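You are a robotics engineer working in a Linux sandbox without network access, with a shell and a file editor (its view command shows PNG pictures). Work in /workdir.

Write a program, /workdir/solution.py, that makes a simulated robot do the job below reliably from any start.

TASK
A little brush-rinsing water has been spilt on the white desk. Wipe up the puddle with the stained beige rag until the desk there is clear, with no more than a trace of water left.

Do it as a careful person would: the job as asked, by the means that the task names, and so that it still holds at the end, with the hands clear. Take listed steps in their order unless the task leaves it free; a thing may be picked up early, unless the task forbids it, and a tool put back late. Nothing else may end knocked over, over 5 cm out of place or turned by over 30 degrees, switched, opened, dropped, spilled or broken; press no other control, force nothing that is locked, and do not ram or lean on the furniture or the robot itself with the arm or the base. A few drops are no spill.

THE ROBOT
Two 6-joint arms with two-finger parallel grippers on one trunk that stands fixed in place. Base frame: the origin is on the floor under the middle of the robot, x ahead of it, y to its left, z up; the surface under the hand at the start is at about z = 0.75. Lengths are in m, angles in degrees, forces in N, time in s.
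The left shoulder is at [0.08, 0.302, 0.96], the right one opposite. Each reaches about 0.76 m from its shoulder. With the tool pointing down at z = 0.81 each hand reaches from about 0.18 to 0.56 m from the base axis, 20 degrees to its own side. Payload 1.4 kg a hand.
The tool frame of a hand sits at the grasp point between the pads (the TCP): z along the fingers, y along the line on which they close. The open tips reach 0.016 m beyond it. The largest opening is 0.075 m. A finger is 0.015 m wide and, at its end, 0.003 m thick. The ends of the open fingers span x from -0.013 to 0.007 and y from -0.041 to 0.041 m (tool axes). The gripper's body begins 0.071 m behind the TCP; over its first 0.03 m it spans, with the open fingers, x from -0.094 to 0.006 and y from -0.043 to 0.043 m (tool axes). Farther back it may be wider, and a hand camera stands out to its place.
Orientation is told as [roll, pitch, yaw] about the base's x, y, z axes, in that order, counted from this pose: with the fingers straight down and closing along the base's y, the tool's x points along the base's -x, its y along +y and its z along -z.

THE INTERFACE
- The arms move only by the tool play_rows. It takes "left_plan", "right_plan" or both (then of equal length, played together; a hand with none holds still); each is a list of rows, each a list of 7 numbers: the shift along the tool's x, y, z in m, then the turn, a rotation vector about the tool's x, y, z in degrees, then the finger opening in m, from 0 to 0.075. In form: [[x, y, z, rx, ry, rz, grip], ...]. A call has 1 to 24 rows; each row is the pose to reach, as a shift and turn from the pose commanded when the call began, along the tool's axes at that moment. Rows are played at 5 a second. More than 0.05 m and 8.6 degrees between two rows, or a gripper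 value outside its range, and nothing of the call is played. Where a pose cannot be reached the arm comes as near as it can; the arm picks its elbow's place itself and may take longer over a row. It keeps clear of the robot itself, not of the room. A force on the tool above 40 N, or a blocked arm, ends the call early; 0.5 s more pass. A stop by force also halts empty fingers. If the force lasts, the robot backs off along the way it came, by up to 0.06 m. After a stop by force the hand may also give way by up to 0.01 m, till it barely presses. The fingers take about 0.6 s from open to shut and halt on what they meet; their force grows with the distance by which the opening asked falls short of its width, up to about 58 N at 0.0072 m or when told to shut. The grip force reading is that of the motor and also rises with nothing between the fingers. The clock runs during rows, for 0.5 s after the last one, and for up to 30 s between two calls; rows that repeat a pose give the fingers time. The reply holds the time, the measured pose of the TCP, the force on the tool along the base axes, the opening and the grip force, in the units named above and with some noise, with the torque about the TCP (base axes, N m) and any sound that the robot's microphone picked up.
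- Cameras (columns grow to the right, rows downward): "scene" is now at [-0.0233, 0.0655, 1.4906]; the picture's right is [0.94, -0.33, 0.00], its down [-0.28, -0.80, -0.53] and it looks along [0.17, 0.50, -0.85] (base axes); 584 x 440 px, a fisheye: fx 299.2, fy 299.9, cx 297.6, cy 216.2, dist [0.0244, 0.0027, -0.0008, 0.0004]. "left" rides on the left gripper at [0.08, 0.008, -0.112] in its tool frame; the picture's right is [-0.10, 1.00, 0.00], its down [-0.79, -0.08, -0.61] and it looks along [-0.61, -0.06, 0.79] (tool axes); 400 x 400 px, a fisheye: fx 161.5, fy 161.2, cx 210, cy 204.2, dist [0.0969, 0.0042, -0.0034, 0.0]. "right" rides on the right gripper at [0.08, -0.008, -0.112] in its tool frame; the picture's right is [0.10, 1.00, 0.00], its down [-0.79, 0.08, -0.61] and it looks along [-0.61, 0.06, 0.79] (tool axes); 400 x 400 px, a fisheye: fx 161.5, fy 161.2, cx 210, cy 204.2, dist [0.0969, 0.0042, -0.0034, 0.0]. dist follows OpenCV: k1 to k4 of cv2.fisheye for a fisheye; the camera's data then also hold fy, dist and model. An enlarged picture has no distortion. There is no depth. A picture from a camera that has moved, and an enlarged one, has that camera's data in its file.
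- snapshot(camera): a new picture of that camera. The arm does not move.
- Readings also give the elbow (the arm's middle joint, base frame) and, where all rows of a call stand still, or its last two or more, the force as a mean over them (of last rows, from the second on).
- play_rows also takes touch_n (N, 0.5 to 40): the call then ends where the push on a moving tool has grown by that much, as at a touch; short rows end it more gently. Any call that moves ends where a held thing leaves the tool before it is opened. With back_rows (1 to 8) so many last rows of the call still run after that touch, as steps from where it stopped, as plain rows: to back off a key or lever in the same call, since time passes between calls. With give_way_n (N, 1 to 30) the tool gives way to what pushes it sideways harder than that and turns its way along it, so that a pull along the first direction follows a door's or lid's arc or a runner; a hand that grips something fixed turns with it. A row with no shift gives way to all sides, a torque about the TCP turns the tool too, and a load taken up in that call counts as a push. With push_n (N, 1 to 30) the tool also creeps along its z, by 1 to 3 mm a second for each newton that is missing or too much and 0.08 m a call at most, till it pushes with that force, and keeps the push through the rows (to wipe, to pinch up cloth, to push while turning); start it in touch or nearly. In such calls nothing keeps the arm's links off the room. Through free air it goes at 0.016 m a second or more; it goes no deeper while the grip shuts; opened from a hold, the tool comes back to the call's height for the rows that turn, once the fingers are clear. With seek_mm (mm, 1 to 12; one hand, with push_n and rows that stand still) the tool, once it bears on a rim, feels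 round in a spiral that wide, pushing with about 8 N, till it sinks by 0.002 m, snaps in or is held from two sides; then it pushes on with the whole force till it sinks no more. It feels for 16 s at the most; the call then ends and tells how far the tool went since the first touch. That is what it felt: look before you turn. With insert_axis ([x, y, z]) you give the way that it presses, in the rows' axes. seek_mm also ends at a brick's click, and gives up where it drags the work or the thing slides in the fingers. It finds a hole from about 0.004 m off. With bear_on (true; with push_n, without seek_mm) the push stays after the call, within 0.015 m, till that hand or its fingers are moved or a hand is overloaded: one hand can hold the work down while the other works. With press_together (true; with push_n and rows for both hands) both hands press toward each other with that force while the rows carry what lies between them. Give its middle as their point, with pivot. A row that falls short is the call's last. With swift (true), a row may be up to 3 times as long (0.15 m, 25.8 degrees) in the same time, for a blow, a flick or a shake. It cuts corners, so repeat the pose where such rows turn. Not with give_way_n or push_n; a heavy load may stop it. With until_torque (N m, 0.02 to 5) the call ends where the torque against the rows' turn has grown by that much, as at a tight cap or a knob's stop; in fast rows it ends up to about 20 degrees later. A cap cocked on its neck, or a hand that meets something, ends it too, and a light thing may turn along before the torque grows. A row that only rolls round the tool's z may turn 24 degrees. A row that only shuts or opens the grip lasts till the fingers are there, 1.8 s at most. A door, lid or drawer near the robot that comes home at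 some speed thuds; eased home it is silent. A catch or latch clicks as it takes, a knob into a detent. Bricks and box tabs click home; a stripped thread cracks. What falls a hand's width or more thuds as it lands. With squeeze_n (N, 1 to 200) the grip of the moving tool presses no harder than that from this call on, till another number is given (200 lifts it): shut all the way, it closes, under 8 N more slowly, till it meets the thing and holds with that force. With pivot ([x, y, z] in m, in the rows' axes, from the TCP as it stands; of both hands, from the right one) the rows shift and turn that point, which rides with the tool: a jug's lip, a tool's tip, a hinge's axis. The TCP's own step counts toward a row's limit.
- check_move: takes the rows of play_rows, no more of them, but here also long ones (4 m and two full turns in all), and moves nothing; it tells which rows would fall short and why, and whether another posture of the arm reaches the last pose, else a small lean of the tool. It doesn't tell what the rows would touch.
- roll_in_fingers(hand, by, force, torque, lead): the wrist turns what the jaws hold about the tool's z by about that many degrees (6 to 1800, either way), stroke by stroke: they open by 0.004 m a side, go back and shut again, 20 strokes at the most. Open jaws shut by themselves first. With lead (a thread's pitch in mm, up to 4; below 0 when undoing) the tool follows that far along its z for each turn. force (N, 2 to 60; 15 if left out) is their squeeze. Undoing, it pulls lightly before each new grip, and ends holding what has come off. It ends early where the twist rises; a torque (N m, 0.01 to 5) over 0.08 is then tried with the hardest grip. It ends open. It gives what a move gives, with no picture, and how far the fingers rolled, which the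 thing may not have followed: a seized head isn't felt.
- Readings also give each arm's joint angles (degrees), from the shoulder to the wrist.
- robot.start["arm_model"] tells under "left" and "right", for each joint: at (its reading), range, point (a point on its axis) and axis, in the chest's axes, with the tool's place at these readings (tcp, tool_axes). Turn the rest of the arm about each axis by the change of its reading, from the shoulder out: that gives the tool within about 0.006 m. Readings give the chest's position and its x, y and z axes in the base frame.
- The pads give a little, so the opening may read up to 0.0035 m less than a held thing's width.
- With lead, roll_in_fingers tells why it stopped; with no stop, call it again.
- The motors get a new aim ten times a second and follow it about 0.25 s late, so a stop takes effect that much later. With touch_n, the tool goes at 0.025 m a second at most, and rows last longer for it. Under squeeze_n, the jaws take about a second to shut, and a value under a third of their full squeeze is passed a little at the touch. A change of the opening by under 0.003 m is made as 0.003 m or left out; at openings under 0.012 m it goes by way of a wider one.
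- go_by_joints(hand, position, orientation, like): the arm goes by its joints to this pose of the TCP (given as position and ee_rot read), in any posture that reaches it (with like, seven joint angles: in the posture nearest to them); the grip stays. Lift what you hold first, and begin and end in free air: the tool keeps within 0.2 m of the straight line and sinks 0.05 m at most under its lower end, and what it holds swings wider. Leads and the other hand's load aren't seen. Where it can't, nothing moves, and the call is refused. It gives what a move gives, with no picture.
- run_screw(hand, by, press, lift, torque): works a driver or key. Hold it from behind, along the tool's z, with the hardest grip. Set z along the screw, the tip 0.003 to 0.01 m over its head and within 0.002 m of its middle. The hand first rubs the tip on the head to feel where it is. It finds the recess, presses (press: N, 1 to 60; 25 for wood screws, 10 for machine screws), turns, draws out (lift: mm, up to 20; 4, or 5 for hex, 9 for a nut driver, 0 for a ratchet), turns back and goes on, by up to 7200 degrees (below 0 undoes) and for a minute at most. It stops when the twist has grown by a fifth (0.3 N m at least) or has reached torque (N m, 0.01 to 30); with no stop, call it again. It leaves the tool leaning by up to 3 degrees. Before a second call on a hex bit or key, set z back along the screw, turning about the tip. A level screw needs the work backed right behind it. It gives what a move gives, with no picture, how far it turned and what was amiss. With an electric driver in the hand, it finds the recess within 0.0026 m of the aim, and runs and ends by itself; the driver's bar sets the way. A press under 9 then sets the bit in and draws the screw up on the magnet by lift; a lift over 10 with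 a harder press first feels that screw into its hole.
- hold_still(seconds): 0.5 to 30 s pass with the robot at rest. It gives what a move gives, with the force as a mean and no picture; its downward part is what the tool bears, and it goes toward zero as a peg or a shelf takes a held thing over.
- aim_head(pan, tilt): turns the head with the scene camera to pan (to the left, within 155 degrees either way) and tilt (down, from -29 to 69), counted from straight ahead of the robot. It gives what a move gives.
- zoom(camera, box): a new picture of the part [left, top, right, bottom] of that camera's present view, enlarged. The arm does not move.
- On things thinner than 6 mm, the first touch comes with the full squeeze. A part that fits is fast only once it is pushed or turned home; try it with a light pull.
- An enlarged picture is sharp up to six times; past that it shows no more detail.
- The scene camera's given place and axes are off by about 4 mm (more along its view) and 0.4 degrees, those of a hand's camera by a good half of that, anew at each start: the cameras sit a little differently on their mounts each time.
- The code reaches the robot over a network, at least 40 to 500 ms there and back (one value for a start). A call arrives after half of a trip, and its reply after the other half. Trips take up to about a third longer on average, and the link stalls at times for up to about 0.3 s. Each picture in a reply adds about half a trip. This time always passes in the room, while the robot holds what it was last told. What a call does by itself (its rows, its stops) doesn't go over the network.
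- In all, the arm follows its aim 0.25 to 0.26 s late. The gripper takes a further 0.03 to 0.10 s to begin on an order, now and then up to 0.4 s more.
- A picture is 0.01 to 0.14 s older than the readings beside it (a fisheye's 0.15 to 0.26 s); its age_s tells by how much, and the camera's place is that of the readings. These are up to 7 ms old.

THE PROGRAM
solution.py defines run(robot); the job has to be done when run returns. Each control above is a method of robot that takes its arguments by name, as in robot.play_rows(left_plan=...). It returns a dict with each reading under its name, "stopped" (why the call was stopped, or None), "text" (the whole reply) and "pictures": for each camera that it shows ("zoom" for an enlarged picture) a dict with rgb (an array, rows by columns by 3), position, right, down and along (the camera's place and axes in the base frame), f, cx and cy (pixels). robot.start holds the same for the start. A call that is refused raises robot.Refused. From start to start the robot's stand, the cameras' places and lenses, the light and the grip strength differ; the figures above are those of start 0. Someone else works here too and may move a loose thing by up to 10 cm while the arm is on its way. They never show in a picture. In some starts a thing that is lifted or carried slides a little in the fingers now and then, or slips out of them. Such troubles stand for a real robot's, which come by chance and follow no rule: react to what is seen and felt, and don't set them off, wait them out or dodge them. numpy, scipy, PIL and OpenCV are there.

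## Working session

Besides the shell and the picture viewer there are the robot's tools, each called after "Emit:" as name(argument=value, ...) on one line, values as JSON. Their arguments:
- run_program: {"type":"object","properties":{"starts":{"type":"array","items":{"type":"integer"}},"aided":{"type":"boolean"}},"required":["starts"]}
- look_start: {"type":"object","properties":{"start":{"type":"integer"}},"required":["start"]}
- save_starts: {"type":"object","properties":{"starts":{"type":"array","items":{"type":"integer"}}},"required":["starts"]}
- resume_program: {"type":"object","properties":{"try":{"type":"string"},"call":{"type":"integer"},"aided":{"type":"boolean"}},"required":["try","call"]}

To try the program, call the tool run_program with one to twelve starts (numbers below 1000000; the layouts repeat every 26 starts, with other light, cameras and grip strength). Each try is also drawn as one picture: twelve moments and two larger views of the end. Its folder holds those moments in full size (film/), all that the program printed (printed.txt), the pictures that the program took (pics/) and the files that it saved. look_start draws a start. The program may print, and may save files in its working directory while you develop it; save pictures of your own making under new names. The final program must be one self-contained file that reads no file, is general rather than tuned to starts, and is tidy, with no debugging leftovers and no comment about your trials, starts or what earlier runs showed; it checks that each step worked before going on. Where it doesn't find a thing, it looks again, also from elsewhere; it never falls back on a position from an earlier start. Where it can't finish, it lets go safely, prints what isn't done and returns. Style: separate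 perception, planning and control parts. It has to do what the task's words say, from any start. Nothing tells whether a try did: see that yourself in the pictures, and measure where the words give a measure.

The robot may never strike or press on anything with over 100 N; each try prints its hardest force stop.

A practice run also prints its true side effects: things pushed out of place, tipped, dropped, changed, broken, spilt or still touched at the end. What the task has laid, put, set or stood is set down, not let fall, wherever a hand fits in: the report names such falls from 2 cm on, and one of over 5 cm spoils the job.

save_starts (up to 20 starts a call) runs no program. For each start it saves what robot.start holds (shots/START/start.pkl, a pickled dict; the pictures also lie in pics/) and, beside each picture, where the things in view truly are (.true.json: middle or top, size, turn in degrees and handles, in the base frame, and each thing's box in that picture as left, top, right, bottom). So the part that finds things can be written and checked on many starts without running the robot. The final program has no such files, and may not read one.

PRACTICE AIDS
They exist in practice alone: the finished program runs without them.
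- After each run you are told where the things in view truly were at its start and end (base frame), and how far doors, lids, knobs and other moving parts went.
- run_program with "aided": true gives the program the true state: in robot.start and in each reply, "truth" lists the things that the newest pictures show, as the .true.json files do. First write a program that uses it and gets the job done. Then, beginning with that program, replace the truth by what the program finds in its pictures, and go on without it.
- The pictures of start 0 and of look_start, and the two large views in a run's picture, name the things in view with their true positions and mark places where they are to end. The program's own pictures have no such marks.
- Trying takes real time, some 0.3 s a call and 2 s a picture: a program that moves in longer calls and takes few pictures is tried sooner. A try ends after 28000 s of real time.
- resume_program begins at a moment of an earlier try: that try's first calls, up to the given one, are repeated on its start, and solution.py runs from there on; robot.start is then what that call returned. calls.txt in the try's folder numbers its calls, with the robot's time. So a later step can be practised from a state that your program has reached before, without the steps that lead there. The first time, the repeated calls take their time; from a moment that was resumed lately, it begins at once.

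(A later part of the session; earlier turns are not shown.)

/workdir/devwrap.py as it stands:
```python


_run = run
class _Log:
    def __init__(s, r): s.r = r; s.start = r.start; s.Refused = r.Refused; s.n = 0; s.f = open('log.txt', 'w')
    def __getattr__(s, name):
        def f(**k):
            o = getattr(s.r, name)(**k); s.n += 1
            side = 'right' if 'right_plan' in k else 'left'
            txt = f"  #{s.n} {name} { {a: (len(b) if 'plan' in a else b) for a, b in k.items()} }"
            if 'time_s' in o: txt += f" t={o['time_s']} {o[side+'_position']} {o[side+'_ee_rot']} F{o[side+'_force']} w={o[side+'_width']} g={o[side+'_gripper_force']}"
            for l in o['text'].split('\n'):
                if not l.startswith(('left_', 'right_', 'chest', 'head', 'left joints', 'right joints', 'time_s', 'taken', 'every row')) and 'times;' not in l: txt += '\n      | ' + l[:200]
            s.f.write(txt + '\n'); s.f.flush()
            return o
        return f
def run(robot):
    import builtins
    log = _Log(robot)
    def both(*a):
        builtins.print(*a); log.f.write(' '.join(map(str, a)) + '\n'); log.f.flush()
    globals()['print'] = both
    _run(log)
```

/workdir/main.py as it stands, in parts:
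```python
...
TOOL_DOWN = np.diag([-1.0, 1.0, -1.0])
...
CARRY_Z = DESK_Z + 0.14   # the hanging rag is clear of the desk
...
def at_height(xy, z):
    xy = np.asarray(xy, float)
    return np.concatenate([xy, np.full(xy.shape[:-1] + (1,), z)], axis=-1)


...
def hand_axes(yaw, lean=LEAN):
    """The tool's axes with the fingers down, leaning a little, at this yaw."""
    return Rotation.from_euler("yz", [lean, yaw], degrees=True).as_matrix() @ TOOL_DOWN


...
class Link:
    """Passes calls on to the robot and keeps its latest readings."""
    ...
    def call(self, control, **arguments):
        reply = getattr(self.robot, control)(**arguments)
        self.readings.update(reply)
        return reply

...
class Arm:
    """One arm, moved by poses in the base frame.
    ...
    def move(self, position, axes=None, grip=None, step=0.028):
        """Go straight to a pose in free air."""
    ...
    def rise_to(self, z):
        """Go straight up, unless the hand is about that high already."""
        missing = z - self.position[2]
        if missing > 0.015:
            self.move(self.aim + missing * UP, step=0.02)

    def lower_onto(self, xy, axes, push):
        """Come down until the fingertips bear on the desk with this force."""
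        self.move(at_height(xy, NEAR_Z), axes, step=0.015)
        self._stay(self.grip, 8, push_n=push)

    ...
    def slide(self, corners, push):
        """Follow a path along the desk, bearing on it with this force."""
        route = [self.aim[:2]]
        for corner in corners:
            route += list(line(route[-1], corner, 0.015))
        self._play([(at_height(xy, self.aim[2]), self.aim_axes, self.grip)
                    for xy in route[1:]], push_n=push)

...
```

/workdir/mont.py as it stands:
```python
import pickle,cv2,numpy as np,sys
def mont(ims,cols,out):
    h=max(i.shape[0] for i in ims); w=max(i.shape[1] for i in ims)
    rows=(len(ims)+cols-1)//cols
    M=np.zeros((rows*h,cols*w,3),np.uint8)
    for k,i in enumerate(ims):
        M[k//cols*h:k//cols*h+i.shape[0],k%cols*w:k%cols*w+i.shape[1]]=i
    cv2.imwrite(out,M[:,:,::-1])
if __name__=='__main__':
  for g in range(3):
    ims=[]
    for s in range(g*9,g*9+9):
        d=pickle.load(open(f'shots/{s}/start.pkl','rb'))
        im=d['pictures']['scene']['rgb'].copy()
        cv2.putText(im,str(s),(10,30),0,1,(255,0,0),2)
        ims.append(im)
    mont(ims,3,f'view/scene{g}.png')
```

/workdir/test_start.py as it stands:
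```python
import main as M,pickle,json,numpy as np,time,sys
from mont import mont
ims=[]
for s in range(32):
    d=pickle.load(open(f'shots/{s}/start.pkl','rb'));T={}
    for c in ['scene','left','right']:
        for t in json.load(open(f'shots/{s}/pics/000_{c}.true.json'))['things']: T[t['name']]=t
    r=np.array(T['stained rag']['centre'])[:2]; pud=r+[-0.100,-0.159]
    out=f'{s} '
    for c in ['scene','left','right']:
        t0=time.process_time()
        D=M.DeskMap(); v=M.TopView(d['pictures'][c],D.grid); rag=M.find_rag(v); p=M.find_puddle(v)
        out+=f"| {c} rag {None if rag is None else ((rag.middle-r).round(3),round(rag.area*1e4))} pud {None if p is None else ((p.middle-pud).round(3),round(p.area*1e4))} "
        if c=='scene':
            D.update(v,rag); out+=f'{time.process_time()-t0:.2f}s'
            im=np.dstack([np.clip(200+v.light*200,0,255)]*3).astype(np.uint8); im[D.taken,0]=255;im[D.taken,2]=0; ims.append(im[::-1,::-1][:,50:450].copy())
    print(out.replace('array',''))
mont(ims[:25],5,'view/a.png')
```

```bash
cd /workdir && python test_start.py | cut -c1-260; cat runs/016_start22/log.txt | cut -c1-220 | head -70
```

```text
0 | scene rag (([-0.007, -0.002]), 143) pud (([-0.002, -0.009]), 23) 0.14s| left rag (([-0.004,  0.006]), 143) pud (([ 0.008, -0.002]), 22) | right rag (([0.016, 0.012]), 156) pud (([ 0.209, -0.077]), 38) 
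1 | scene rag (([0.001, 0.015]), 152) pud (([0.003, 0.003]), 23) 0.10s| left rag (([-0.003, -0.008]), 153) pud (([-0.006, -0.006]), 23) | right rag (([0.005, 0.049]), 173) pud (([0.005, 0.024]), 23) 
2 | scene rag (([-0.011,  0.006]), 145) pud (([-0.007, -0.002]), 22) 0.11s| left rag (([-0.027,  0.002]), 123) pud (([-0.021, -0.009]), 24) | right rag (([0.   , 0.046]), 185) pud (([-0.006,  0.017]), 26) 
3 | scene rag (([-0.002,  0.007]), 148) pud (([ 0.002, -0.001]), 21) 0.09s| left rag (([-0.018,  0.005]), 106) pud (([-0.003, -0.01 ]), 22) | right rag (([-0.009,  0.035]), 169) pud (([-0.006,  0.011]), 21) 
4 | scene rag (([-0.009,  0.006]), 144) pud (([-0.004, -0.003]), 23) 0.10s| left rag (([-0.021, -0.005]), 138) pud (([-0.014, -0.019]), 25) | right rag (([0.002, 0.023]), 160) pud (([0.005, 0.004]), 24) 
5 | scene rag (([-0.002, -0.002]), 145) pud (([ 0.001, -0.009]), 23) 0.09s| left rag (([-0.005, -0.005]), 145) pud (([ 0.168, -0.133]), 30) | right rag (([-0.015,  0.053]), 182) pud (([-0.013,  0.02 ]), 25) 
6 | scene rag (([0.004, 0.012]), 147) pud (([0.005, 0.003]), 23) 0.10s| left rag (([-0.016, -0.005]), 145) pud (([ 0.14 , -0.151]), 48) | right rag (([-0.003,  0.048]), 181) pud (([-0.008,  0.018]), 26) 
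7 | scene rag (([-0.001,  0.011]), 146) pud (([ 0.002, -0.   ]), 23) 0.11s| left rag (([0.01 , 0.001]), 147) pud (([ 0.017, -0.002]), 23) | right rag (([0.002, 0.032]), 163) pud (([0.003, 0.011]), 26) 
8 | scene rag (([0.   , 0.009]), 144) pud (([0.004, 0.001]), 23) 0.09s| left rag (([-0.011, -0.004]), 143) pud (([-0.01 , -0.007]), 23) | right rag (([0.   , 0.012]), 147) pud (([0.003, 0.002]), 23) 
9 | scene rag (([-0.003,  0.002]), 148) pud (([ 0.   , -0.006]), 22) 0.09s| left rag (([-0.044,  0.006]), 105) pud (([-0.033, -0.003]), 20) | right rag (([-0.006,  0.006]), 139) pud (([ 0.193, -0.091]), 24) 
10 | scene rag (([ 0.003, -0.001]), 146) pud (([ 0.006, -0.009]), 22) 0.11s| left rag (([-0.005,  0.005]), 142) pud (([0.002, 0.005]), 21) | right rag (([-0.009,  0.023]), 159) pud (([-0.003,  0.004]), 24) 
11 | scene rag (([-0.008, -0.   ]), 145) pud (([-0.004, -0.007]), 22) 0.10s| left rag (([-0.01 , -0.009]), 147) pud (([ 0.16 , -0.147]), 36) | right rag (([-0.021,  0.001]), 138) pud (([-0.007, -0.01 ]), 23) 
12 | scene rag (([-0.012,  0.009]), 144) pud (([-0.008,  0.001]), 23) 0.09s| left rag (([-0.009,  0.008]), 146) pud (([-0.01 ,  0.013]), 21) | right rag (([-0.007,  0.03 ]), 165) pud (([-0.003,  0.007]), 24) 
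13 | scene rag (([-0.008,  0.015]), 150) pud (([-0.005,  0.005]), 24) 0.10s| left rag (([-0.01 , -0.012]), 148) pud (([ 0.006, -0.031]), 26) | right rag (([-0.004, -0.016]), 135) pud (([ 0.001, -0.018]), 23) 
14 | scene rag (([-0.003,  0.014]), 144) pud (([0.001, 0.006]), 23) 0.10s| left rag (([-0.004,  0.007]), 144) pud (([ 0.005, -0.   ]), 22) | right rag (([0.023, 0.057]), 192) pud (([0.007, 0.027]), 27) 
15 | scene rag (([-0.   ,  0.013]), 149) pud (([0.002, 0.003]), 23) 0.10s| left rag (([-0.014,  0.015]), 134) pud (([-0.015,  0.026]), 20) | right rag (([-0.004,  0.044]), 180) pud (([-0.007,  0.014]), 25) 
16 | scene rag (([0.001, 0.013]), 147) pud (([0.003, 0.004]), 22) 0.11s| left rag (([-0.002,  0.011]), 143) pud (([0.01 , 0.006]), 22) | right rag (([0.011, 0.042]), 177) pud (([0.003, 0.018]), 24) 
17 | scene rag (([-0.002,  0.006]), 147) pud (([ 0.   , -0.003]), 23) 0.11s| left rag (([-0.003, -0.015]), 146) pud (([ 0.019, -0.044]), 27) | right rag (([0.014, 0.038]), 179) pud (([0.   , 0.017]), 24) 
18 | scene rag (([-0.009,  0.011]), 144) pud (([-0.006,  0.004]), 23) 0.11s| left rag (([-0.007,  0.002]), 147) pud (([ 0.005, -0.006]), 22) | right rag (([-0.004,  0.029]), 160) pud (([-0.009,  0.013]), 24) 
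19 | scene rag (([0.003, 0.018]), 151) pud (([0.003, 0.008]), 23) 0.10s| left rag (([0.   , 0.006]), 146) pud (([0.008, 0.001]), 22) | right rag (([0.004, 0.035]), 169) pud (([-0.005,  0.013]), 25) 
20 | scene rag (([-0.008,  0.011]), 144) pud (([-0.004,  0.003]), 22) 0.10s| left rag (([ 0.005, -0.006]), 160) pud (([ 0.192, -0.176]), 34) | right rag (([-0.02 , -0.004]), 140) pud (([-0.01 , -0.013]), 24) 
21 | scene rag (([-0.004,  0.006]), 149) pud (([-0.001, -0.003]), 23) 0.10s| left rag (([-0.006, -0.002]), 129) pud (([ 0.002, -0.019]), 25) | right rag (([ 0.003, -0.001]), 143) pud (([ 0.004, -0.006]), 23) 
22 | scene rag (([-0.002,  0.003]), 147) pud (([ 0.001, -0.005]), 23) 0.10s| left rag (([0.001, 0.009]), 152) pud (([0.004, 0.003]), 22) | right rag (([0.01 , 0.012]), 154) pud (([0.005, 0.003]), 23) 
23 | scene rag (([-0.009,  0.008]), 148) pud (([-0.005, -0.002]), 22) 0.11s| left rag (([-0.001,  0.001]), 155) pud (([ 0.014, -0.014]), 24) | right rag (([0.014, 0.047]), 181) pud (([0.006, 0.019]), 25) 
24 | scene rag (([-0.009,  0.006]), 146) pud (([-0.006, -0.003]), 22) 0.11s| left rag (([0.013, 0.019]), 150) pud (([0.013, 0.03 ]), 18) | right rag (([-0.018,  0.018]), 160) pud (([-0.006, -0.004]), 25) 
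25 | scene rag (([-0.006,  0.01 ]), 147) pud (([-0.003,  0.   ]), 24) 0.10s| left rag (([-0.014, -0.003]), 145) pud (([ 0.143, -0.108]), 25) | right rag (([-0.018,  0.018]), 153) pud (([-0.008, -0.001]), 24) 
26 | scene rag (([-0.012,  0.003]), 143) pud (([-0.008, -0.004]), 21) 0.10s| left rag (([-0.009,  0.011]), 132) pud (([ 0.008, -0.   ]), 21) | right rag (([0.006, 0.023]), 127) pud (([0.002, 0.001]), 24) 
27 | scene rag (([-0.004,  0.002]), 145) pud (([-0.001, -0.007]), 23) 0.10s| left rag (([-0.004, -0.004]), 161) pud (([-0.01 , -0.009]), 25) | right rag (([0.004, 0.057]), 180) pud (([0.   , 0.024]), 25) 
28 | scene rag (([-0.001,  0.007]), 148) pud (([ 0.002, -0.002]), 24) 0.11s| left rag (([-0.022, -0.006]), 147) pud (([-0.023, -0.012]), 22) | right rag (([-0.005,  0.049]), 181) pud (([-0.01,  0.02]), 25) 
29 | scene rag (([-0.   ,  0.006]), 149) pud (([ 0.001, -0.003]), 23) 0.12s| left rag (([-0.011,  0.001]), 138) pud (([ 0.14 , -0.102]), 25) | right rag (([-0.008,  0.036]), 165) pud (([-0.004,  0.011]), 25) 
30 | scene rag (([-0.002,  0.004]), 144) pud (([ 0.003, -0.005]), 23) 0.10s| left rag (([-0.023, -0.01 ]), 147) pud (([-0.018, -0.024]), 25) | right rag (([-0.   ,  0.023]), 160) pud (([0.003, 0.004]), 25) 
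31 | scene rag (([0.002, 0.01 ]), 147) pud (([0.005, 0.   ]), 24) 0.12s| left rag (([ 0.   , -0.002]), 151) pud (([ 0.155, -0.122]), 24) | right rag (([-0.009,  0.062]), 194) pud (([-0.011,  0.022]), 27) 
  #1 hold_still {'seconds': 0.5} t=79.3 [0.2699, 0.1194, 0.8882] [0.6, 9.4, 29.9] F[1.0, 0.4, -2.4] w=0.0033 g=32.4
  #2 snapshot {'camera': 'left'}
lean about y
  #3 play_rows {'left_plan': 3} t=81.5 [0.2609, 0.1165, 0.8925] [5.2, 5.4, 45.3] F[4.5, -2.2, -1.0] w=0.0033 g=32.7
  #4 play_rows {'left_plan': 8} t=84.0 [0.2602, 0.1156, 0.7839] [4.9, 5.3, 45.2] F[0.3, 0.5, 1.9] w=0.0033 g=33.3
  #5 play_rows {'left_plan': 8, 'push_n': 1} t=86.5 [0.259, 0.1162, 0.7766] [5.0, 5.3, 45.3] F[0.9, -1.0, 2.6] w=0.0033 g=32.6
  #6 play_rows {'left_plan': 5, 'push_n': 1} t=88.4 [0.2853, 0.0622, 0.7697] [5.1, 4.9, 45.0] F[-4.8, 3.9, 2.1] w=0.0033 g=32.5
  #7 play_rows {'left_plan': 8, 'push_n': 1} t=90.9 [0.2909, 0.1589, 0.7663] [1.9, 7.4, 45.1] F[2.5, -5.9, 1.2] w=0.0033 g=33.3
  #8 play_rows {'left_plan': 3, 'push_n': 1} t=92.5 [0.277, 0.1649, 0.7663] [0.3, 4.5, 45.6] F[6.0, -0.7, 3.3] w=0.0033 g=32.6
  #9 play_rows {'left_plan': 8, 'push_n': 1} t=95.0 [0.2547, 0.072, 0.7672] [6.8, 3.5, 45.3] F[-1.5, 5.3, 3.9] w=0.0033 g=33.1
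  #10 play_rows {'left_plan': 2, 'push_n': 1} t=96.3 [0.2413, 0.0571, 0.7681] [3.0, 3.5, 45.7] F[6.2, 0.6, 5.3] w=0.0033 g=33.2
  #11 play_rows {'left_plan': 8, 'push_n': 1} t=98.8 [0.2349, 0.157, 0.7665] [0.9, 7.4, 45.1] F[0.8, -5.0, 1.6] w=0.0033 g=32.7
  #12 play_rows {'left_plan': 1, 'push_n': 1} t=99.9 [0.2367, 0.1652, 0.7662] [3.4, 7.7, 45.2] F[-4.3, -1.3, 3.4] w=0.0033 g=32.8
  #13 play_rows {'left_plan': 8, 'push_n': 1} t=102.4 [0.2379, 0.0682, 0.7676] [6.3, 4.4, 45.1] F[-1.9, 3.5, 2.2] w=0.0033 g=32.6
  #14 play_rows {'left_plan': 3, 'push_n': 1} t=104.0 [0.2543, 0.0659, 0.7671] [8.1, 6.5, 44.9] F[-6.6, 3.1, 4.4] w=0.0033 g=32.0
  #15 play_rows {'left_plan': 8, 'push_n': 1} t=106.5 [0.2739, 0.1573, 0.7663] [1.7, 8.3, 45.1] F[1.6, -4.8, 3.5] w=0.0033 g=32.8
  #16 snapshot {'camera': 'left'}
  #17 play_rows {'left_plan': 7} t=109.4 [0.2663, 0.1751, 0.8807] [5.9, 6.0, 45.3] F[3.7, -0.7, -2.3] w=0.0033 g=32.3
no lean
  #18 play_rows {'left_plan': 3} t=110.9 [0.2602, 0.118, 0.8924] [-0.2, -0.2, 54.8] F[4.9, -2.4, 0.3] w=0.0033 g=33.0
  #19 play_rows {'left_plan': 8} t=113.4 [0.2613, 0.1155, 0.7814] [-0.6, -0.1, 55.0] F[-1.4, 2.7, 2.1] w=0.0033 g=32.5
  #20 play_rows {'left_plan': 8, 'push_n': 1} t=115.9 [0.2619, 0.1155, 0.7752] [-0.5, -0.1, 55.0] F[-0.5, 1.3, 2.4] w=0.0033 g=32.6
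  #21 play_rows {'left_plan': 5, 'push_n': 1} t=117.8 [0.2857, 0.0624, 0.7704] [-0.2, 0.0, 55.0] F[-2.8, 4.1, 2.3] w=0.0033 g=32.6
  #22 play_rows {'left_plan': 8, 'push_n': 1} t=120.4 [0.2903, 0.1647, 0.7667] [-1.9, 1.7, 55.0] F[3.5, -4.7, 1.6] w=0.0033 g=32.1
  #23 play_rows {'left_plan': 3, 'push_n': 1} t=121.9 [0.2794, 0.1668, 0.7668] [-5.0, -0.6, 55.8] F[3.9, 1.2, 3.4] w=0.0033 g=32.3
  #24 play_rows {'left_plan': 8, 'push_n': 1} t=124.4 [0.258, 0.0665, 0.768] [0.1, -1.5, 55.1] F[-2.1, 3.6, 1.9] w=0.0033 g=32.3
  #25 play_rows {'left_plan': 2, 'push_n': 1} t=125.7 [0.2419, 0.0567, 0.7686] [-2.6, -1.4, 55.9] F[4.4, -0.4, 4.0] w=0.0033 g=32.6
  #26 play_rows {'left_plan': 8, 'push_n': 1} t=128.2 [0.2306, 0.1603, 0.7671] [-2.6, 3.0, 55.0] F[1.9, -3.7, 1.2] w=0.0033 g=32.1
  #27 play_rows {'left_plan': 1, 'push_n': 1} t=129.3 [0.235, 0.1663, 0.7664] [-0.8, 2.9, 54.7] F[-6.2, -1.7, 5.1] w=0.0033 g=32.8
  #28 play_rows {'left_plan': 8, 'push_n': 1} t=131.9 [0.2437, 0.064, 0.7708] [-0.4, -1.2, 55.1] F[-2.9, 3.7, 1.4] w=0.0033 g=32.3
  #29 play_rows {'left_plan': 3, 'push_n': 1} t=133.4 [0.2717, 0.0615, 0.7686] [-0.5, -1.0, 55.2] F[-3.3, 1.9, 1.8] w=0.0033 g=32.2
  #30 play_rows {'left_plan': 8, 'push_n': 1} t=135.9 [0.2756, 0.1638, 0.7667] [-2.1, 1.9, 55.0] F[3.1, -6.0, 0.4] w=0.0033 g=32.4
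  #31 snapshot {'camera': 'left'}
  #32 play_rows {'left_plan': 7} t=138.8 [0.2687, 0.1751, 0.8826] [0.4, 0.3, 55.2] F[1.8, -1.2, -2.3] w=0.0033 g=32.9
yaw 0
  #33 play_rows {'left_plan': 8} t=141.3 [0.2624, 0.1193, 0.8934] [0.1, 6.3, 0.6] F[-2.7, 2.6, -0.4] w=0.0033 g=32.2
  #34 play_rows {'left_plan': 8} t=143.9 [0.2585, 0.1159, 0.7807] [0.4, 8.0, 0.1] F[0.4, 0.8, 1.8] w=0.0033 g=32.0
  #35 play_rows {'left_plan': 8, 'push_n': 1} t=146.4 [0.2581, 0.1152, 0.7752] [0.1, 8.1, 0.0] F[-0.8, -0.1, 1.8] w=0.0033 g=32.3
  #36 play_rows {'left_plan': 5, 'push_n': 1} t=148.3 [0.2825, 0.0616, 0.7703] [0.4, 8.5, -0.4] F[-3.1, 4.0, 2.2] w=0.0033 g=32.2
  #37 play_rows {'left_plan': 8, 'push_n': 1} t=150.8 [0.2911, 0.1586, 0.7665] [-3.4, 7.6, -0.2] F[3.0, -5.0, 2.1] w=0.0033 g=32.3
  #38 play_rows {'left_plan': 3, 'push_n': 1} t=152.3 [0.282, 0.1602, 0.7664] [-3.5, 3.4, -0.3] F[6.8, -1.0, 3.1] w=0.0033 g=31.8
  #39 play_rows {'left_plan': 8, 'push_n': 1} t=154.8 [0.2527, 0.0635, 0.7675] [0.7, 8.5, -0.3] F[-2.7, 4.1, 2.4] w=0.0033 g=32.9
  #40 play_rows {'left_plan': 2, 'push_n': 1} t=156.2 [0.239, 0.0558, 0.7679] [-0.6, 5.8, -0.1] F[8.1, -1.8, 2.7] w=0.0033 g=32.8
  #41 play_rows {'left_plan': 8, 'push_n': 1} t=158.7 [0.2422, 0.1491, 0.7667] [-5.8, 5.4, -0.2] F[3.6, -6.5, 3.1] w=0.0033 g=32.1
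  #42 play_rows {'left_plan': 1, 'push_n': 1} t=159.8 [0.2438, 0.1594, 0.7662] [-3.7, 7.4, -0.3] F[-1.8, -2.8, 4.3] w=0.0033 g=32.1
  #43 play_rows {'left_plan': 8, 'push_n': 1} t=162.3 [0.2351, 0.0653, 0.7673] [1.2, 9.0, -0.4] F[-2.1, 5.0, 2.6] w=0.0033 g=32.6
  #44 play_rows {'left_plan': 3, 'push_n': 1} t=163.8 [0.2595, 0.061, 0.7672] [0.6, 9.9, -0.3] F[-3.7, 1.3, 3.0] w=0.0033 g=32.1
  #45 play_rows {'left_plan': 8, 'push_n': 1} t=166.4 [0.2764, 0.1467, 0.7666] [-6.4, 7.8, -0.2] F[2.7, -7.5, 3.5] w=0.0033 g=32.0
  #46 snapshot {'camera': 'left'}
  #47 play_rows {'left_plan': 7} t=169.3 [0.2666, 0.1737, 0.8783] [-0.1, 9.6, -0.3] F[2.3, -2.6, -1.8] w=0.0033 g=32.4
```

```bash
cd /workdir && sed -n 40,80p runs/015_start22/log.txt | cut -c1-240; echo; grep -n "push_n" runs/013_start12/log.txt | cut -c1-220
```

```text
  #36 snapshot {'camera': 'scene'}
  #37 check_move {'left_plan': 2}
  #38 play_rows {'left_plan': 11} t=56.3 [0.2773, 0.1285, 0.8897] [0.3, 7.4, 29.5] F[0.5, -0.2, 0.5] w=0.0703 g=0.1
  #39 snapshot {'camera': 'left'}
  #40 play_rows {'left_plan': 4} t=58.7 [0.2821, 0.1222, 0.8131] [-0.3, 7.6, 30.2] F[0.8, 0.6, 2.6] w=0.0703 g=0.0
  #41 snapshot {'camera': 'left'}
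  #42 play_rows {'left_plan': 3} t=60.8 [0.2771, 0.1217, 0.7779] [-0.3, 7.8, 30.1] F[-0.1, 0.9, 2.6] w=0.0703 g=0.1
  #43 play_rows {'left_plan': 8, 'push_n': 12.0} t=63.3 [0.2753, 0.1207, 0.766] [-0.5, 8.2, 30.2] F[-2.5, 5.1, 14.6] w=0.0699 g=0.0
  #44 play_rows {'left_plan': 2, 'push_n': 12.0} t=64.8 [0.2763, 0.1191, 0.7655] [-1.0, 8.2, 30.2] F[-0.3, 4.4, 14.1] w=0.0625 g=5.3
  #45 play_rows {'left_plan': 2, 'push_n': 12.0} t=66.5 [0.2764, 0.1188, 0.7654] [-1.0, 8.3, 30.2] F[0.2, 3.6, 14.2] w=0.0544 g=4.5
  #46 play_rows {'left_plan': 2, 'push_n': 12.0} t=68.0 [0.2764, 0.1187, 0.7654] [-1.0, 8.3, 30.2] F[0.1, 4.5, 15.7] w=0.0466 g=4.2
  #47 play_rows {'left_plan': 2, 'push_n': 12.0} t=69.5 [0.2764, 0.1186, 0.7654] [-1.0, 8.4, 30.2] F[-0.3, 3.4, 15.1] w=0.0385 g=4.9
  #48 play_rows {'left_plan': 2, 'push_n': 12.0} t=71.0 [0.2766, 0.1185, 0.7655] [-1.0, 8.4, 30.2] F[0.3, 3.6, 15.1] w=0.0303 g=5.0
  #49 play_rows {'left_plan': 2, 'push_n': 12.0} t=72.6 [0.2767, 0.1184, 0.7655] [-1.0, 8.5, 30.2] F[0.2, 3.9, 13.3] w=0.0226 g=5.1
  #50 play_rows {'left_plan': 3, 'squeeze_n': 30.0} t=75.4 [0.2771, 0.1182, 0.7655] [-1.0, 8.5, 30.1] F[0.7, 2.9, 14.3] w=0.0033 g=33.2
  #51 play_rows {'left_plan': 8} t=77.9 [0.2698, 0.1196, 0.8882] [0.6, 9.4, 29.9] F[1.1, 0.3, -2.5] w=0.0033 g=32.4
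Rag taken at [0.278 0.122].
  #52 snapshot {'camera': 'scene'}
  #53 check_move {'left_plan': 19}
  #54 play_rows {'left_plan': 3} t=80.6 [0.2584, 0.12, 0.8931] [-0.2, 7.6, 44.8] F[3.7, -0.4, -0.3] w=0.0033 g=32.7
  #55 play_rows {'left_plan': 8} t=83.2 [0.2585, 0.1189, 0.7821] [-1.1, 7.4, 44.9] F[-0.6, 0.7, 2.7] w=0.0033 g=32.8
  #56 play_rows {'left_plan': 8, 'push_n': 1.0} t=85.7 [0.2578, 0.1186, 0.7767] [-1.0, 7.4, 44.9] F[-0.3, -0.6, 2.2] w=0.0033 g=32.9
  #57 play_rows {'left_plan': 24, 'push_n': 1.0} t=91.5 [0.2671, 0.1542, 0.7666] [-3.6, 8.2, 45.4] F[3.3, 3.3, 6.0] w=0.0033 g=32.6
  #58 play_rows {'left_plan': 24, 'push_n': 1.0} t=93.0 [0.2646, 0.142, 0.7671] [-1.1, 5.4, 45.0] F[-0.2, 1.4, 0.2] w=0.0033 g=32.6
      | stops so far: 1, the hardest at 40 N
      | stopped in row 4 (left hand): the force on the tool passed its limit at 40 N (the readings are from after the stop); the commanded pose is now the measured one
Trying again: stopped in row 4 (left hand): the force on the tool passed its limit at 40 N (the readings are from after the stop); the commanded pose is now the measured one.
  #59 play_rows {'left_plan': 7} t=95.4 [0.2618, 0.1437, 0.8855] [-0.3, 5.7, 45.5] F[0.1, 0.9, -3.0] w=0.0033 g=33.2
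      | stops so far: 1, the hardest at 40 N
  #60 snapshot {'camera': 'scene'}
  #61 check_move {'left_plan': 19}
  #62 play_rows {'left_plan': 1} t=97.7 [0.2589, 0.1204, 0.8941] [-1.0, 7.2, 44.7] F[-3.6, 2.8, -1.6] w=0.0033 g=32.4
      | stops so far: 1, the hardest at 40 N
  #63 play_rows {'left_plan': 8} t=100.2 [0.259, 0.1174, 0.7799] [-0.6, 7.8, 44.9] F[-0.5, 0.1, 1.5] w=0.0033 g=32.8
      | stops so far: 1, the hardest at 40 N
  #64 play_rows {'left_plan': 8, 'push_n': 1.0} t=102.8 [0.2571, 0.1176, 0.7738] [-0.4, 7.9, 44.9] F[-0.3, 0.5, 1.6] w=0.0033 g=32.5
      | stops so far: 1, the hardest at 40 N
  #65 play_rows {'left_plan': 24, 'push_n': 1.0} t=108.5 [0.2649, 0.1568, 0.7668] [-2.6, 8.2, 45.3] F[4.8, 2.7, 5.7] w=0.0033 g=32.6
      | stops so far: 1, the hardest at 40 N
  #66 play_rows {'left_plan': 24, 'push_n': 1.0} t=110.1 [0.2606, 0.1391, 0.767] [-0.4, 6.2, 45.1] F[-0.3, -0.5, 1.1] w=0.0033 g=32.3
      | stops so far: 2, the hardest at 40 N

19:  #18 play_rows {'left_plan': 8, 'push_n': 12.0} t=21.0 [0.3518, 0.2302, 0.7651] [-0.6, 8.4, 30.2] F[1.2, 1.3, 11.6] w=0.0698 g=0.1
20:  #19 play_rows {'left_plan': 2, 'push_n': 12.0} t=23.1 [0.3519, 0.228, 0.7645] [-0.9, 8.6, 30.4] F[-2.9, 2.0, 14.6] w=0.063 g=0.0
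21:  #20 play_rows {'left_plan': 2, 'push_n': 12.0} t=24.5 [0.351, 0.2273, 0.7645] [-0.9, 8.8, 30.4] F[2.7, 1.6, 14.2] w=0.0535 g=0.1
22:  #21 play_rows {'left_plan': 2, 'push_n': 12.0} t=26.4 [0.3499, 0.2265, 0.7646] [-0.9, 9.0, 30.4] F[-0.5, 1.3, 13.9] w=0.0437 g=2.0
23:  #22 play_rows {'left_plan': 2, 'push_n': 12.0} t=27.9 [0.3492, 0.2264, 0.7644] [-0.9, 9.2, 30.4] F[1.0, 0.6, 14.7] w=0.0369 g=1.7
24:  #23 play_rows {'left_plan': 2, 'push_n': 12.0} t=29.2 [0.3489, 0.2256, 0.7646] [-1.0, 9.5, 30.4] F[0.1, 1.6, 14.1] w=0.0299 g=0.0
25:  #24 play_rows {'left_plan': 2, 'push_n': 12.0} t=30.6 [0.3486, 0.2254, 0.7646] [-1.0, 9.5, 30.4] F[0.0, 1.6, 15.6] w=0.0202 g=1.5
33:  #31 play_rows {'left_plan': 8, 'push_n': 1.0} t=43.2 [0.2584, 0.078, 0.777] [-1.2, 7.6, 45.1] F[0.2, 0.4, 1.9] w=0.0018 g=59.4
34:  #32 play_rows {'left_plan': 24, 'push_n': 1.0} t=48.8 [0.2677, 0.1159, 0.7686] [-3.7, 8.1, 45.8] F[2.6, 3.4, 8.4] w=0.0016 g=58.7
35:  #33 play_rows {'left_plan': 24, 'push_n': 1.0} t=54.4 [0.2211, 0.0446, 0.7712] [0.2, 8.3, 45.2] F[-2.3, 4.6, 4.4] w=0.0018 g=58.8
36:  #34 play_rows {'left_plan': 24, 'push_n': 1.0} t=60.0 [0.2616, 0.0704, 0.77] [-2.1, 9.8, 45.0] F[2.9, -5.1, -1.0] w=0.0018 g=59.4
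37:  #35 play_rows {'left_plan': 13, 'push_n': 1.0} t=63.4 [0.272, 0.0319, 0.7704] [0.0, 8.3, 45.2] F[-2.4, 4.3, 3.8] w=0.0018 g=59.2
46:  #43 play_rows {'left_plan': 8, 'push_n': 1.0} t=76.4 [0.2565, 0.0778, 0.7753] [-0.7, 8.0, 44.9] F[1.0, 0.1, 3.2] w=0.0018 g=59.4
47:  #44 play_rows {'left_plan': 24, 'push_n': 1.0} t=82.0 [0.2655, 0.1154, 0.7691] [-3.2, 8.5, 45.5] F[2.4, 3.6, 8.4] w=0.0018 g=58.9
48:  #45 play_rows {'left_plan': 24, 'push_n': 1.0} t=87.6 [0.2209, 0.0439, 0.7712] [0.4, 8.6, 45.1] F[-0.8, 4.8, 6.5] w=0.0018 g=59.4
49:  #46 play_rows {'left_plan': 24, 'push_n': 1.0} t=93.2 [0.2614, 0.0699, 0.7698] [-1.9, 10.1, 44.9] F[0.9, -3.0, 1.3] w=0.0018 g=59.2
50:  #47 play_rows {'left_plan': 13, 'push_n': 1.0} t=96.6 [0.2709, 0.031, 0.7706] [0.4, 9.0, 45.1] F[-2.7, 3.1, 2.5] w=0.0018 g=59.1
57:  #53 play_rows {'left_plan': 8, 'push_n': 1.0} t=108.0 [0.3557, 0.2413, 0.773] [-0.2, 7.5, 29.8] F[-0.8, 0.4, 2.9] w=0.0018 g=59.2
```

```bash
cd /workdir && cat > tail3.py <<'EOF'
def run(robot):
    r=_Log(robot)
    L=Link(r); L.call('hold_still',seconds=0.5); a=Arm(L,'left'); a.grip=0.0
    c=np.array([0.258,0.117])
    corners=[c+[x,y*s] for x,s in zip([0.028,0.0,-0.028,-0.014,0.014],[1,-1,1,-1,1]) for y in (-0.058,0.058)]
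    def ax(yaw,lean): return Rotation.from_euler("zy",[yaw,lean],degrees=True).as_matrix()@TOOL_DOWN
    for name,axes,each in [('old lean, per corner',hand_axes(45),1),('lean about y, batches',ax(45,8),0),('no lean, batches',ax(55,0),0),('old lean, batches',hand_axes(45),0)]:
        r.f.write(name+'\n')
        try:
            a.move(at_height(c,CARRY_Z),axes); a.lower_onto(c,axes,1)
            if each:
                for k in corners: a.slide([k],1)
            else: a.slide(corners,1)
        except Interrupted as e: pass
        a.rise_to(CARRY_Z)
    r.f.flush()
EOF
cat main.py devwrap.py tail3.py > solution.py
```

```text
(no output)
```

Emit:
resume_program(try="015_start22", call=51)

```text
start 22: the program ran to its end; ended at 157 s after 32 calls; force stops 2, the hardest at 40 N; side effects: rag is still touched; picture: runs/017_start22/film.png
truly, at the start (base frame, m): stained rag middle [0.359, 0.284, 0.757], its own corners [[0.423, 0.229, 0.753], [0.352, 0.199, 0.751], [0.266, 0.313, 0.751], [0.362, 0.322, 0.751]], 71% lying open; yellow paint brush middle [0.384, -0.119, 0.837], turned -178.0 degrees; red paint brush middle [0.385, -0.132, 0.838], turned 179.0 degrees; rinsing cup middle [0.396, 0.037, 0.793], turned 180.0 degrees; wax dauber middle [0.392, -0.042, 0.785], turned 180.0 degrees; brush pot middle [0.405, -0.125, 0.8], turned 180.0 degrees; yellow jar cap middle [0.384, 0.446, 0.789], turned -90.0 degrees; yellow paint jar middle [0.384, 0.446, 0.771], turned -90.0 degrees; open wax tin middle [0.49, -0.095, 0.76], turned 180.0 degrees; black jar cap middle [0.386, 0.522, 0.789], turned -90.0 degrees; red jar cap middle [0.447, 0.466, 0.789], turned -90.0 degrees; black paint jar middle [0.386, 0.522, 0.771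], turned -90.0 degrees; red paint jar middle [0.447, 0.466, 0.771], turned -90.0 degrees; grey insole middle [0.582, 0.023, 0.752], turned 3.0 degrees; green jar cap middle [0.51, 0.478, 0.789], turned -90.0 degrees; brown sneaker middle [0.529, -0.235, 0.801], turned -176.0 degrees
truly, at the end (base frame, m): stained rag middle [0.28, 0.162, 0.877], its own corners [[0.283, 0.194, 0.857], [0.251, 0.128, 0.852], [0.237, 0.128, 0.853], [0.3, 0.212, 0.862]], 16% lying open; rinsing cup middle [0.396, 0.037, 0.793], turned 180.0 degrees; wax dauber middle [0.392, -0.042, 0.785], turned 180.0 degrees; kitchen scale tare button middle [0.404, -0.505, 0.769], slid to -0.0 (shut 0.0, open 0.002); red paint brush middle [0.385, -0.132, 0.838], turned 179.0 degrees; kitchen scale middle [0.49, -0.45, 0.759], turned -90.0 degrees; yellow jar cap middle [0.384, 0.446, 0.789], turned -90.0 degrees; brush pot middle [0.405, -0.125, 0.8], turned 180.0 degrees; yellow paint jar middle [0.384, 0.446, 0.771], turned -90.0 degrees; open wax tin middle [0.49, -0.095, 0.76], turned 180.0 degrees; red jar cap middle [0.447, 0.466, 0.789], turned -90.0 degrees; brown sneaker middle [0.529, -0.235, 0.801], turned -176.0 degrees; grey insole middle [0.582, 0.023, 0.752], turned 3.0 degrees; red paint jar middle [0.447, 0.466, 0.771], turned -90.0 degrees; paper tissue middle [0.627, 0.137, 0.757], its own corners [[0.739, 0.169, 0.761], [0.602, 0.213, 0.769], [0.506, 0.08, 0.75], [0.66, 0.083, 0.75]], 100% lying open; white shoelace middle [0.495, -0.605, 0.752]
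truly, parts that move: kitchen scale tare button slides from 0 (shut) to 2 (open) mm: -0 at the start, -0 to -0 on the way, -0 at the end
```

```bash
cd /workdir && cat runs/017_start22/log.txt | cut -c1-200; ls runs/017_start22 runs/017_start22/film
```

```text
  #1 hold_still {'seconds': 0.5} t=79.3 [0.2699, 0.1194, 0.8882] [0.6, 9.4, 29.9] F[1.0, 0.4, -2.4] w=0.0033 g=32.4
old lean, per corner
  #2 play_rows {'left_plan': 3} t=80.8 [0.2597, 0.1175, 0.8931] [-0.4, 7.6, 44.7] F[0.1, 2.3, -1.2] w=0.0033 g=33.0
  #3 play_rows {'left_plan': 8} t=83.5 [0.2588, 0.1164, 0.7803] [-0.5, 7.7, 44.9] F[-2.1, 1.8, 1.2] w=0.0033 g=33.0
  #4 play_rows {'left_plan': 8, 'push_n': 1} t=86.0 [0.2596, 0.1156, 0.7762] [-0.6, 7.7, 45.0] F[-0.6, 0.9, 1.0] w=0.0033 g=32.4
  #5 play_rows {'left_plan': 5, 'push_n': 1} t=88.0 [0.2861, 0.0588, 0.7708] [-0.7, 7.6, 44.9] F[-3.6, 2.3, 0.9] w=0.0033 g=32.6
  #6 play_rows {'left_plan': 8, 'push_n': 1} t=90.5 [0.284, 0.1629, 0.7665] [-1.6, 9.9, 44.9] F[2.7, -4.1, -0.1] w=0.0033 g=32.6
  #7 play_rows {'left_plan': 2, 'push_n': 1} t=91.8 [0.2774, 0.1638, 0.767] [-4.8, 7.0, 45.1] F[4.9, 0.1, 1.6] w=0.0033 g=32.4
  #8 play_rows {'left_plan': 8, 'push_n': 1} t=94.3 [0.2578, 0.0631, 0.7679] [0.0, 6.8, 45.1] F[-2.5, 2.4, 2.6] w=0.0033 g=32.5
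  #9 play_rows {'left_plan': 2, 'push_n': 1} t=95.6 [0.2433, 0.0534, 0.7686] [-2.4, 6.4, 45.3] F[6.7, 1.0, 5.3] w=0.0033 g=32.0
  #10 play_rows {'left_plan': 8, 'push_n': 1} t=98.1 [0.2313, 0.1571, 0.767] [-3.1, 10.8, 44.8] F[1.9, -4.4, 1.6] w=0.0033 g=32.4
  #11 play_rows {'left_plan': 1, 'push_n': 1} t=99.2 [0.2354, 0.1645, 0.7663] [-1.1, 10.6, 45.1] F[-4.3, 0.1, 4.9] w=0.0033 g=32.6
  #12 play_rows {'left_plan': 8, 'push_n': 1} t=101.8 [0.2448, 0.0601, 0.7685] [-0.5, 7.1, 45.0] F[-2.2, 3.7, 1.7] w=0.0033 g=32.1
  #13 play_rows {'left_plan': 2, 'push_n': 1} t=103.1 [0.2662, 0.0587, 0.7679] [0.3, 8.2, 45.1] F[-4.1, 1.1, 2.0] w=0.0033 g=32.4
  #14 play_rows {'left_plan': 8, 'push_n': 1} t=105.6 [0.2708, 0.1562, 0.7664] [-2.9, 11.1, 44.8] F[2.1, -6.0, 2.4] w=0.0033 g=32.4
  #15 play_rows {'left_plan': 7} t=107.9 [0.2677, 0.1711, 0.8807] [0.1, 8.6, 45.3] F[0.0, -0.5, -2.0] w=0.0033 g=32.9
lean about y, batches
  #16 play_rows {'left_plan': 2} t=109.2 [0.2592, 0.1189, 0.8934] [4.8, 5.1, 45.1] F[-5.1, 3.3, -0.8] w=0.0033 g=32.2
  #17 play_rows {'left_plan': 8} t=111.7 [0.2612, 0.1163, 0.7799] [5.8, 5.4, 45.2] F[0.7, 1.3, 2.6] w=0.0033 g=33.1
  #18 play_rows {'left_plan': 8, 'push_n': 1} t=114.2 [0.2615, 0.116, 0.7738] [5.7, 5.4, 45.3] F[0.2, -0.1, 0.8] w=0.0033 g=32.5
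  #19 play_rows {'left_plan': 24, 'push_n': 1} t=120.0 [0.2515, 0.063, 0.768] [5.7, 4.1, 45.7] F[6.9, -0.6, 1.3] w=0.0033 g=32.3
  #20 play_rows {'left_plan': 24, 'push_n': 1} t=125.7 [0.2715, 0.1038, 0.7672] [4.0, 7.7, 45.2] F[3.0, -4.3, 0.1] w=0.0033 g=32.4
  #21 play_rows {'left_plan': 4, 'push_n': 1} t=127.4 [0.2745, 0.1589, 0.7664] [2.8, 8.0, 45.2] F[2.6, -4.8, 1.6] w=0.0033 g=32.4
  #22 play_rows {'left_plan': 7} t=129.7 [0.2665, 0.1755, 0.8814] [6.7, 6.2, 45.5] F[0.0, -0.7, -2.3] w=0.0033 g=32.2
no lean, batches
  #23 play_rows {'left_plan': 3} t=131.2 [0.26, 0.1173, 0.8926] [-0.3, -0.3, 54.8] F[-2.0, 1.0, 0.6] w=0.0033 g=32.4
  #24 play_rows {'left_plan': 8} t=133.7 [0.2606, 0.1162, 0.7819] [-0.8, -0.2, 55.0] F[-2.1, 1.5, 2.6] w=0.0033 g=32.7
  #25 play_rows {'left_plan': 8, 'push_n': 1} t=136.2 [0.2601, 0.1161, 0.7766] [-0.8, -0.2, 55.0] F[-2.0, 1.6, 2.1] w=0.0033 g=32.4
  #26 play_rows {'left_plan': 24, 'push_n': 1} t=140.9 [0.2736, 0.1493, 0.7676] [-2.7, -3.5, 55.8] F[-1.1, -0.2, 0.9] w=0.0033 g=32.1
      | stops so far: 1, the hardest at 40 N
      | stopped in row 19 (left hand): the force on the tool passed its limit at 40 N (the readings are from after the stop); the commanded pose is now the measured one
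  #27 play_rows {'left_plan': 7} t=143.2 [0.2715, 0.1513, 0.8854] [-1.9, -3.4, 55.8] F[2.1, -2.3, -3.2] w=0.0033 g=32.4
      | stops so far: 1, the hardest at 40 N
old lean, batches
  #28 play_rows {'left_plan': 3} t=144.7 [0.2611, 0.1177, 0.8938] [-0.8, 7.4, 45.4] F[-3.4, 2.1, -0.4] w=0.0033 g=32.2
      | stops so far: 1, the hardest at 40 N
  #29 play_rows {'left_plan': 8} t=147.2 [0.2595, 0.1141, 0.7815] [-0.2, 8.0, 44.7] F[-0.2, 1.2, 2.1] w=0.0033 g=32.8
      | stops so far: 1, the hardest at 40 N
  #30 play_rows {'left_plan': 8, 'push_n': 1} t=149.8 [0.2581, 0.1134, 0.7761] [-0.3, 8.0, 44.5] F[1.5, 0.3, 1.2] w=0.0033 g=32.8
      | stops so far: 1, the hardest at 40 N
  #31 play_rows {'left_plan': 24, 'push_n': 1} t=154.3 [0.2779, 0.1544, 0.7668] [-2.5, 4.3, 45.2] F[0.7, 0.1, 0.0] w=0.0033 g=32.7
      | stops so far: 2, the hardest at 40 N
      | stopped in row 19 (left hand): the force on the tool passed its limit at 40 N (the readings are from after the stop); the commanded pose is now the measured one
  #32 play_rows {'left_plan': 7} t=156.6 [0.2753, 0.1567, 0.8852] [-1.7, 4.6, 45.4] F[0.2, 0.1, -2.6] w=0.0033 g=31.9
      | stops so far: 2, the hardest at 40 N
runs/017_start22:
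calls.txt
film
film.png
log.txt
printed.txt
solution.py

runs/017_start22/film:
00_75s.png
01_81s.png
02_86s.png
03_92s.png
04_98s.png
05_106s.png
06_120s.png
07_127s.png
08_136s.png
09_145s.png
10_154s.png
11_157s.png
```

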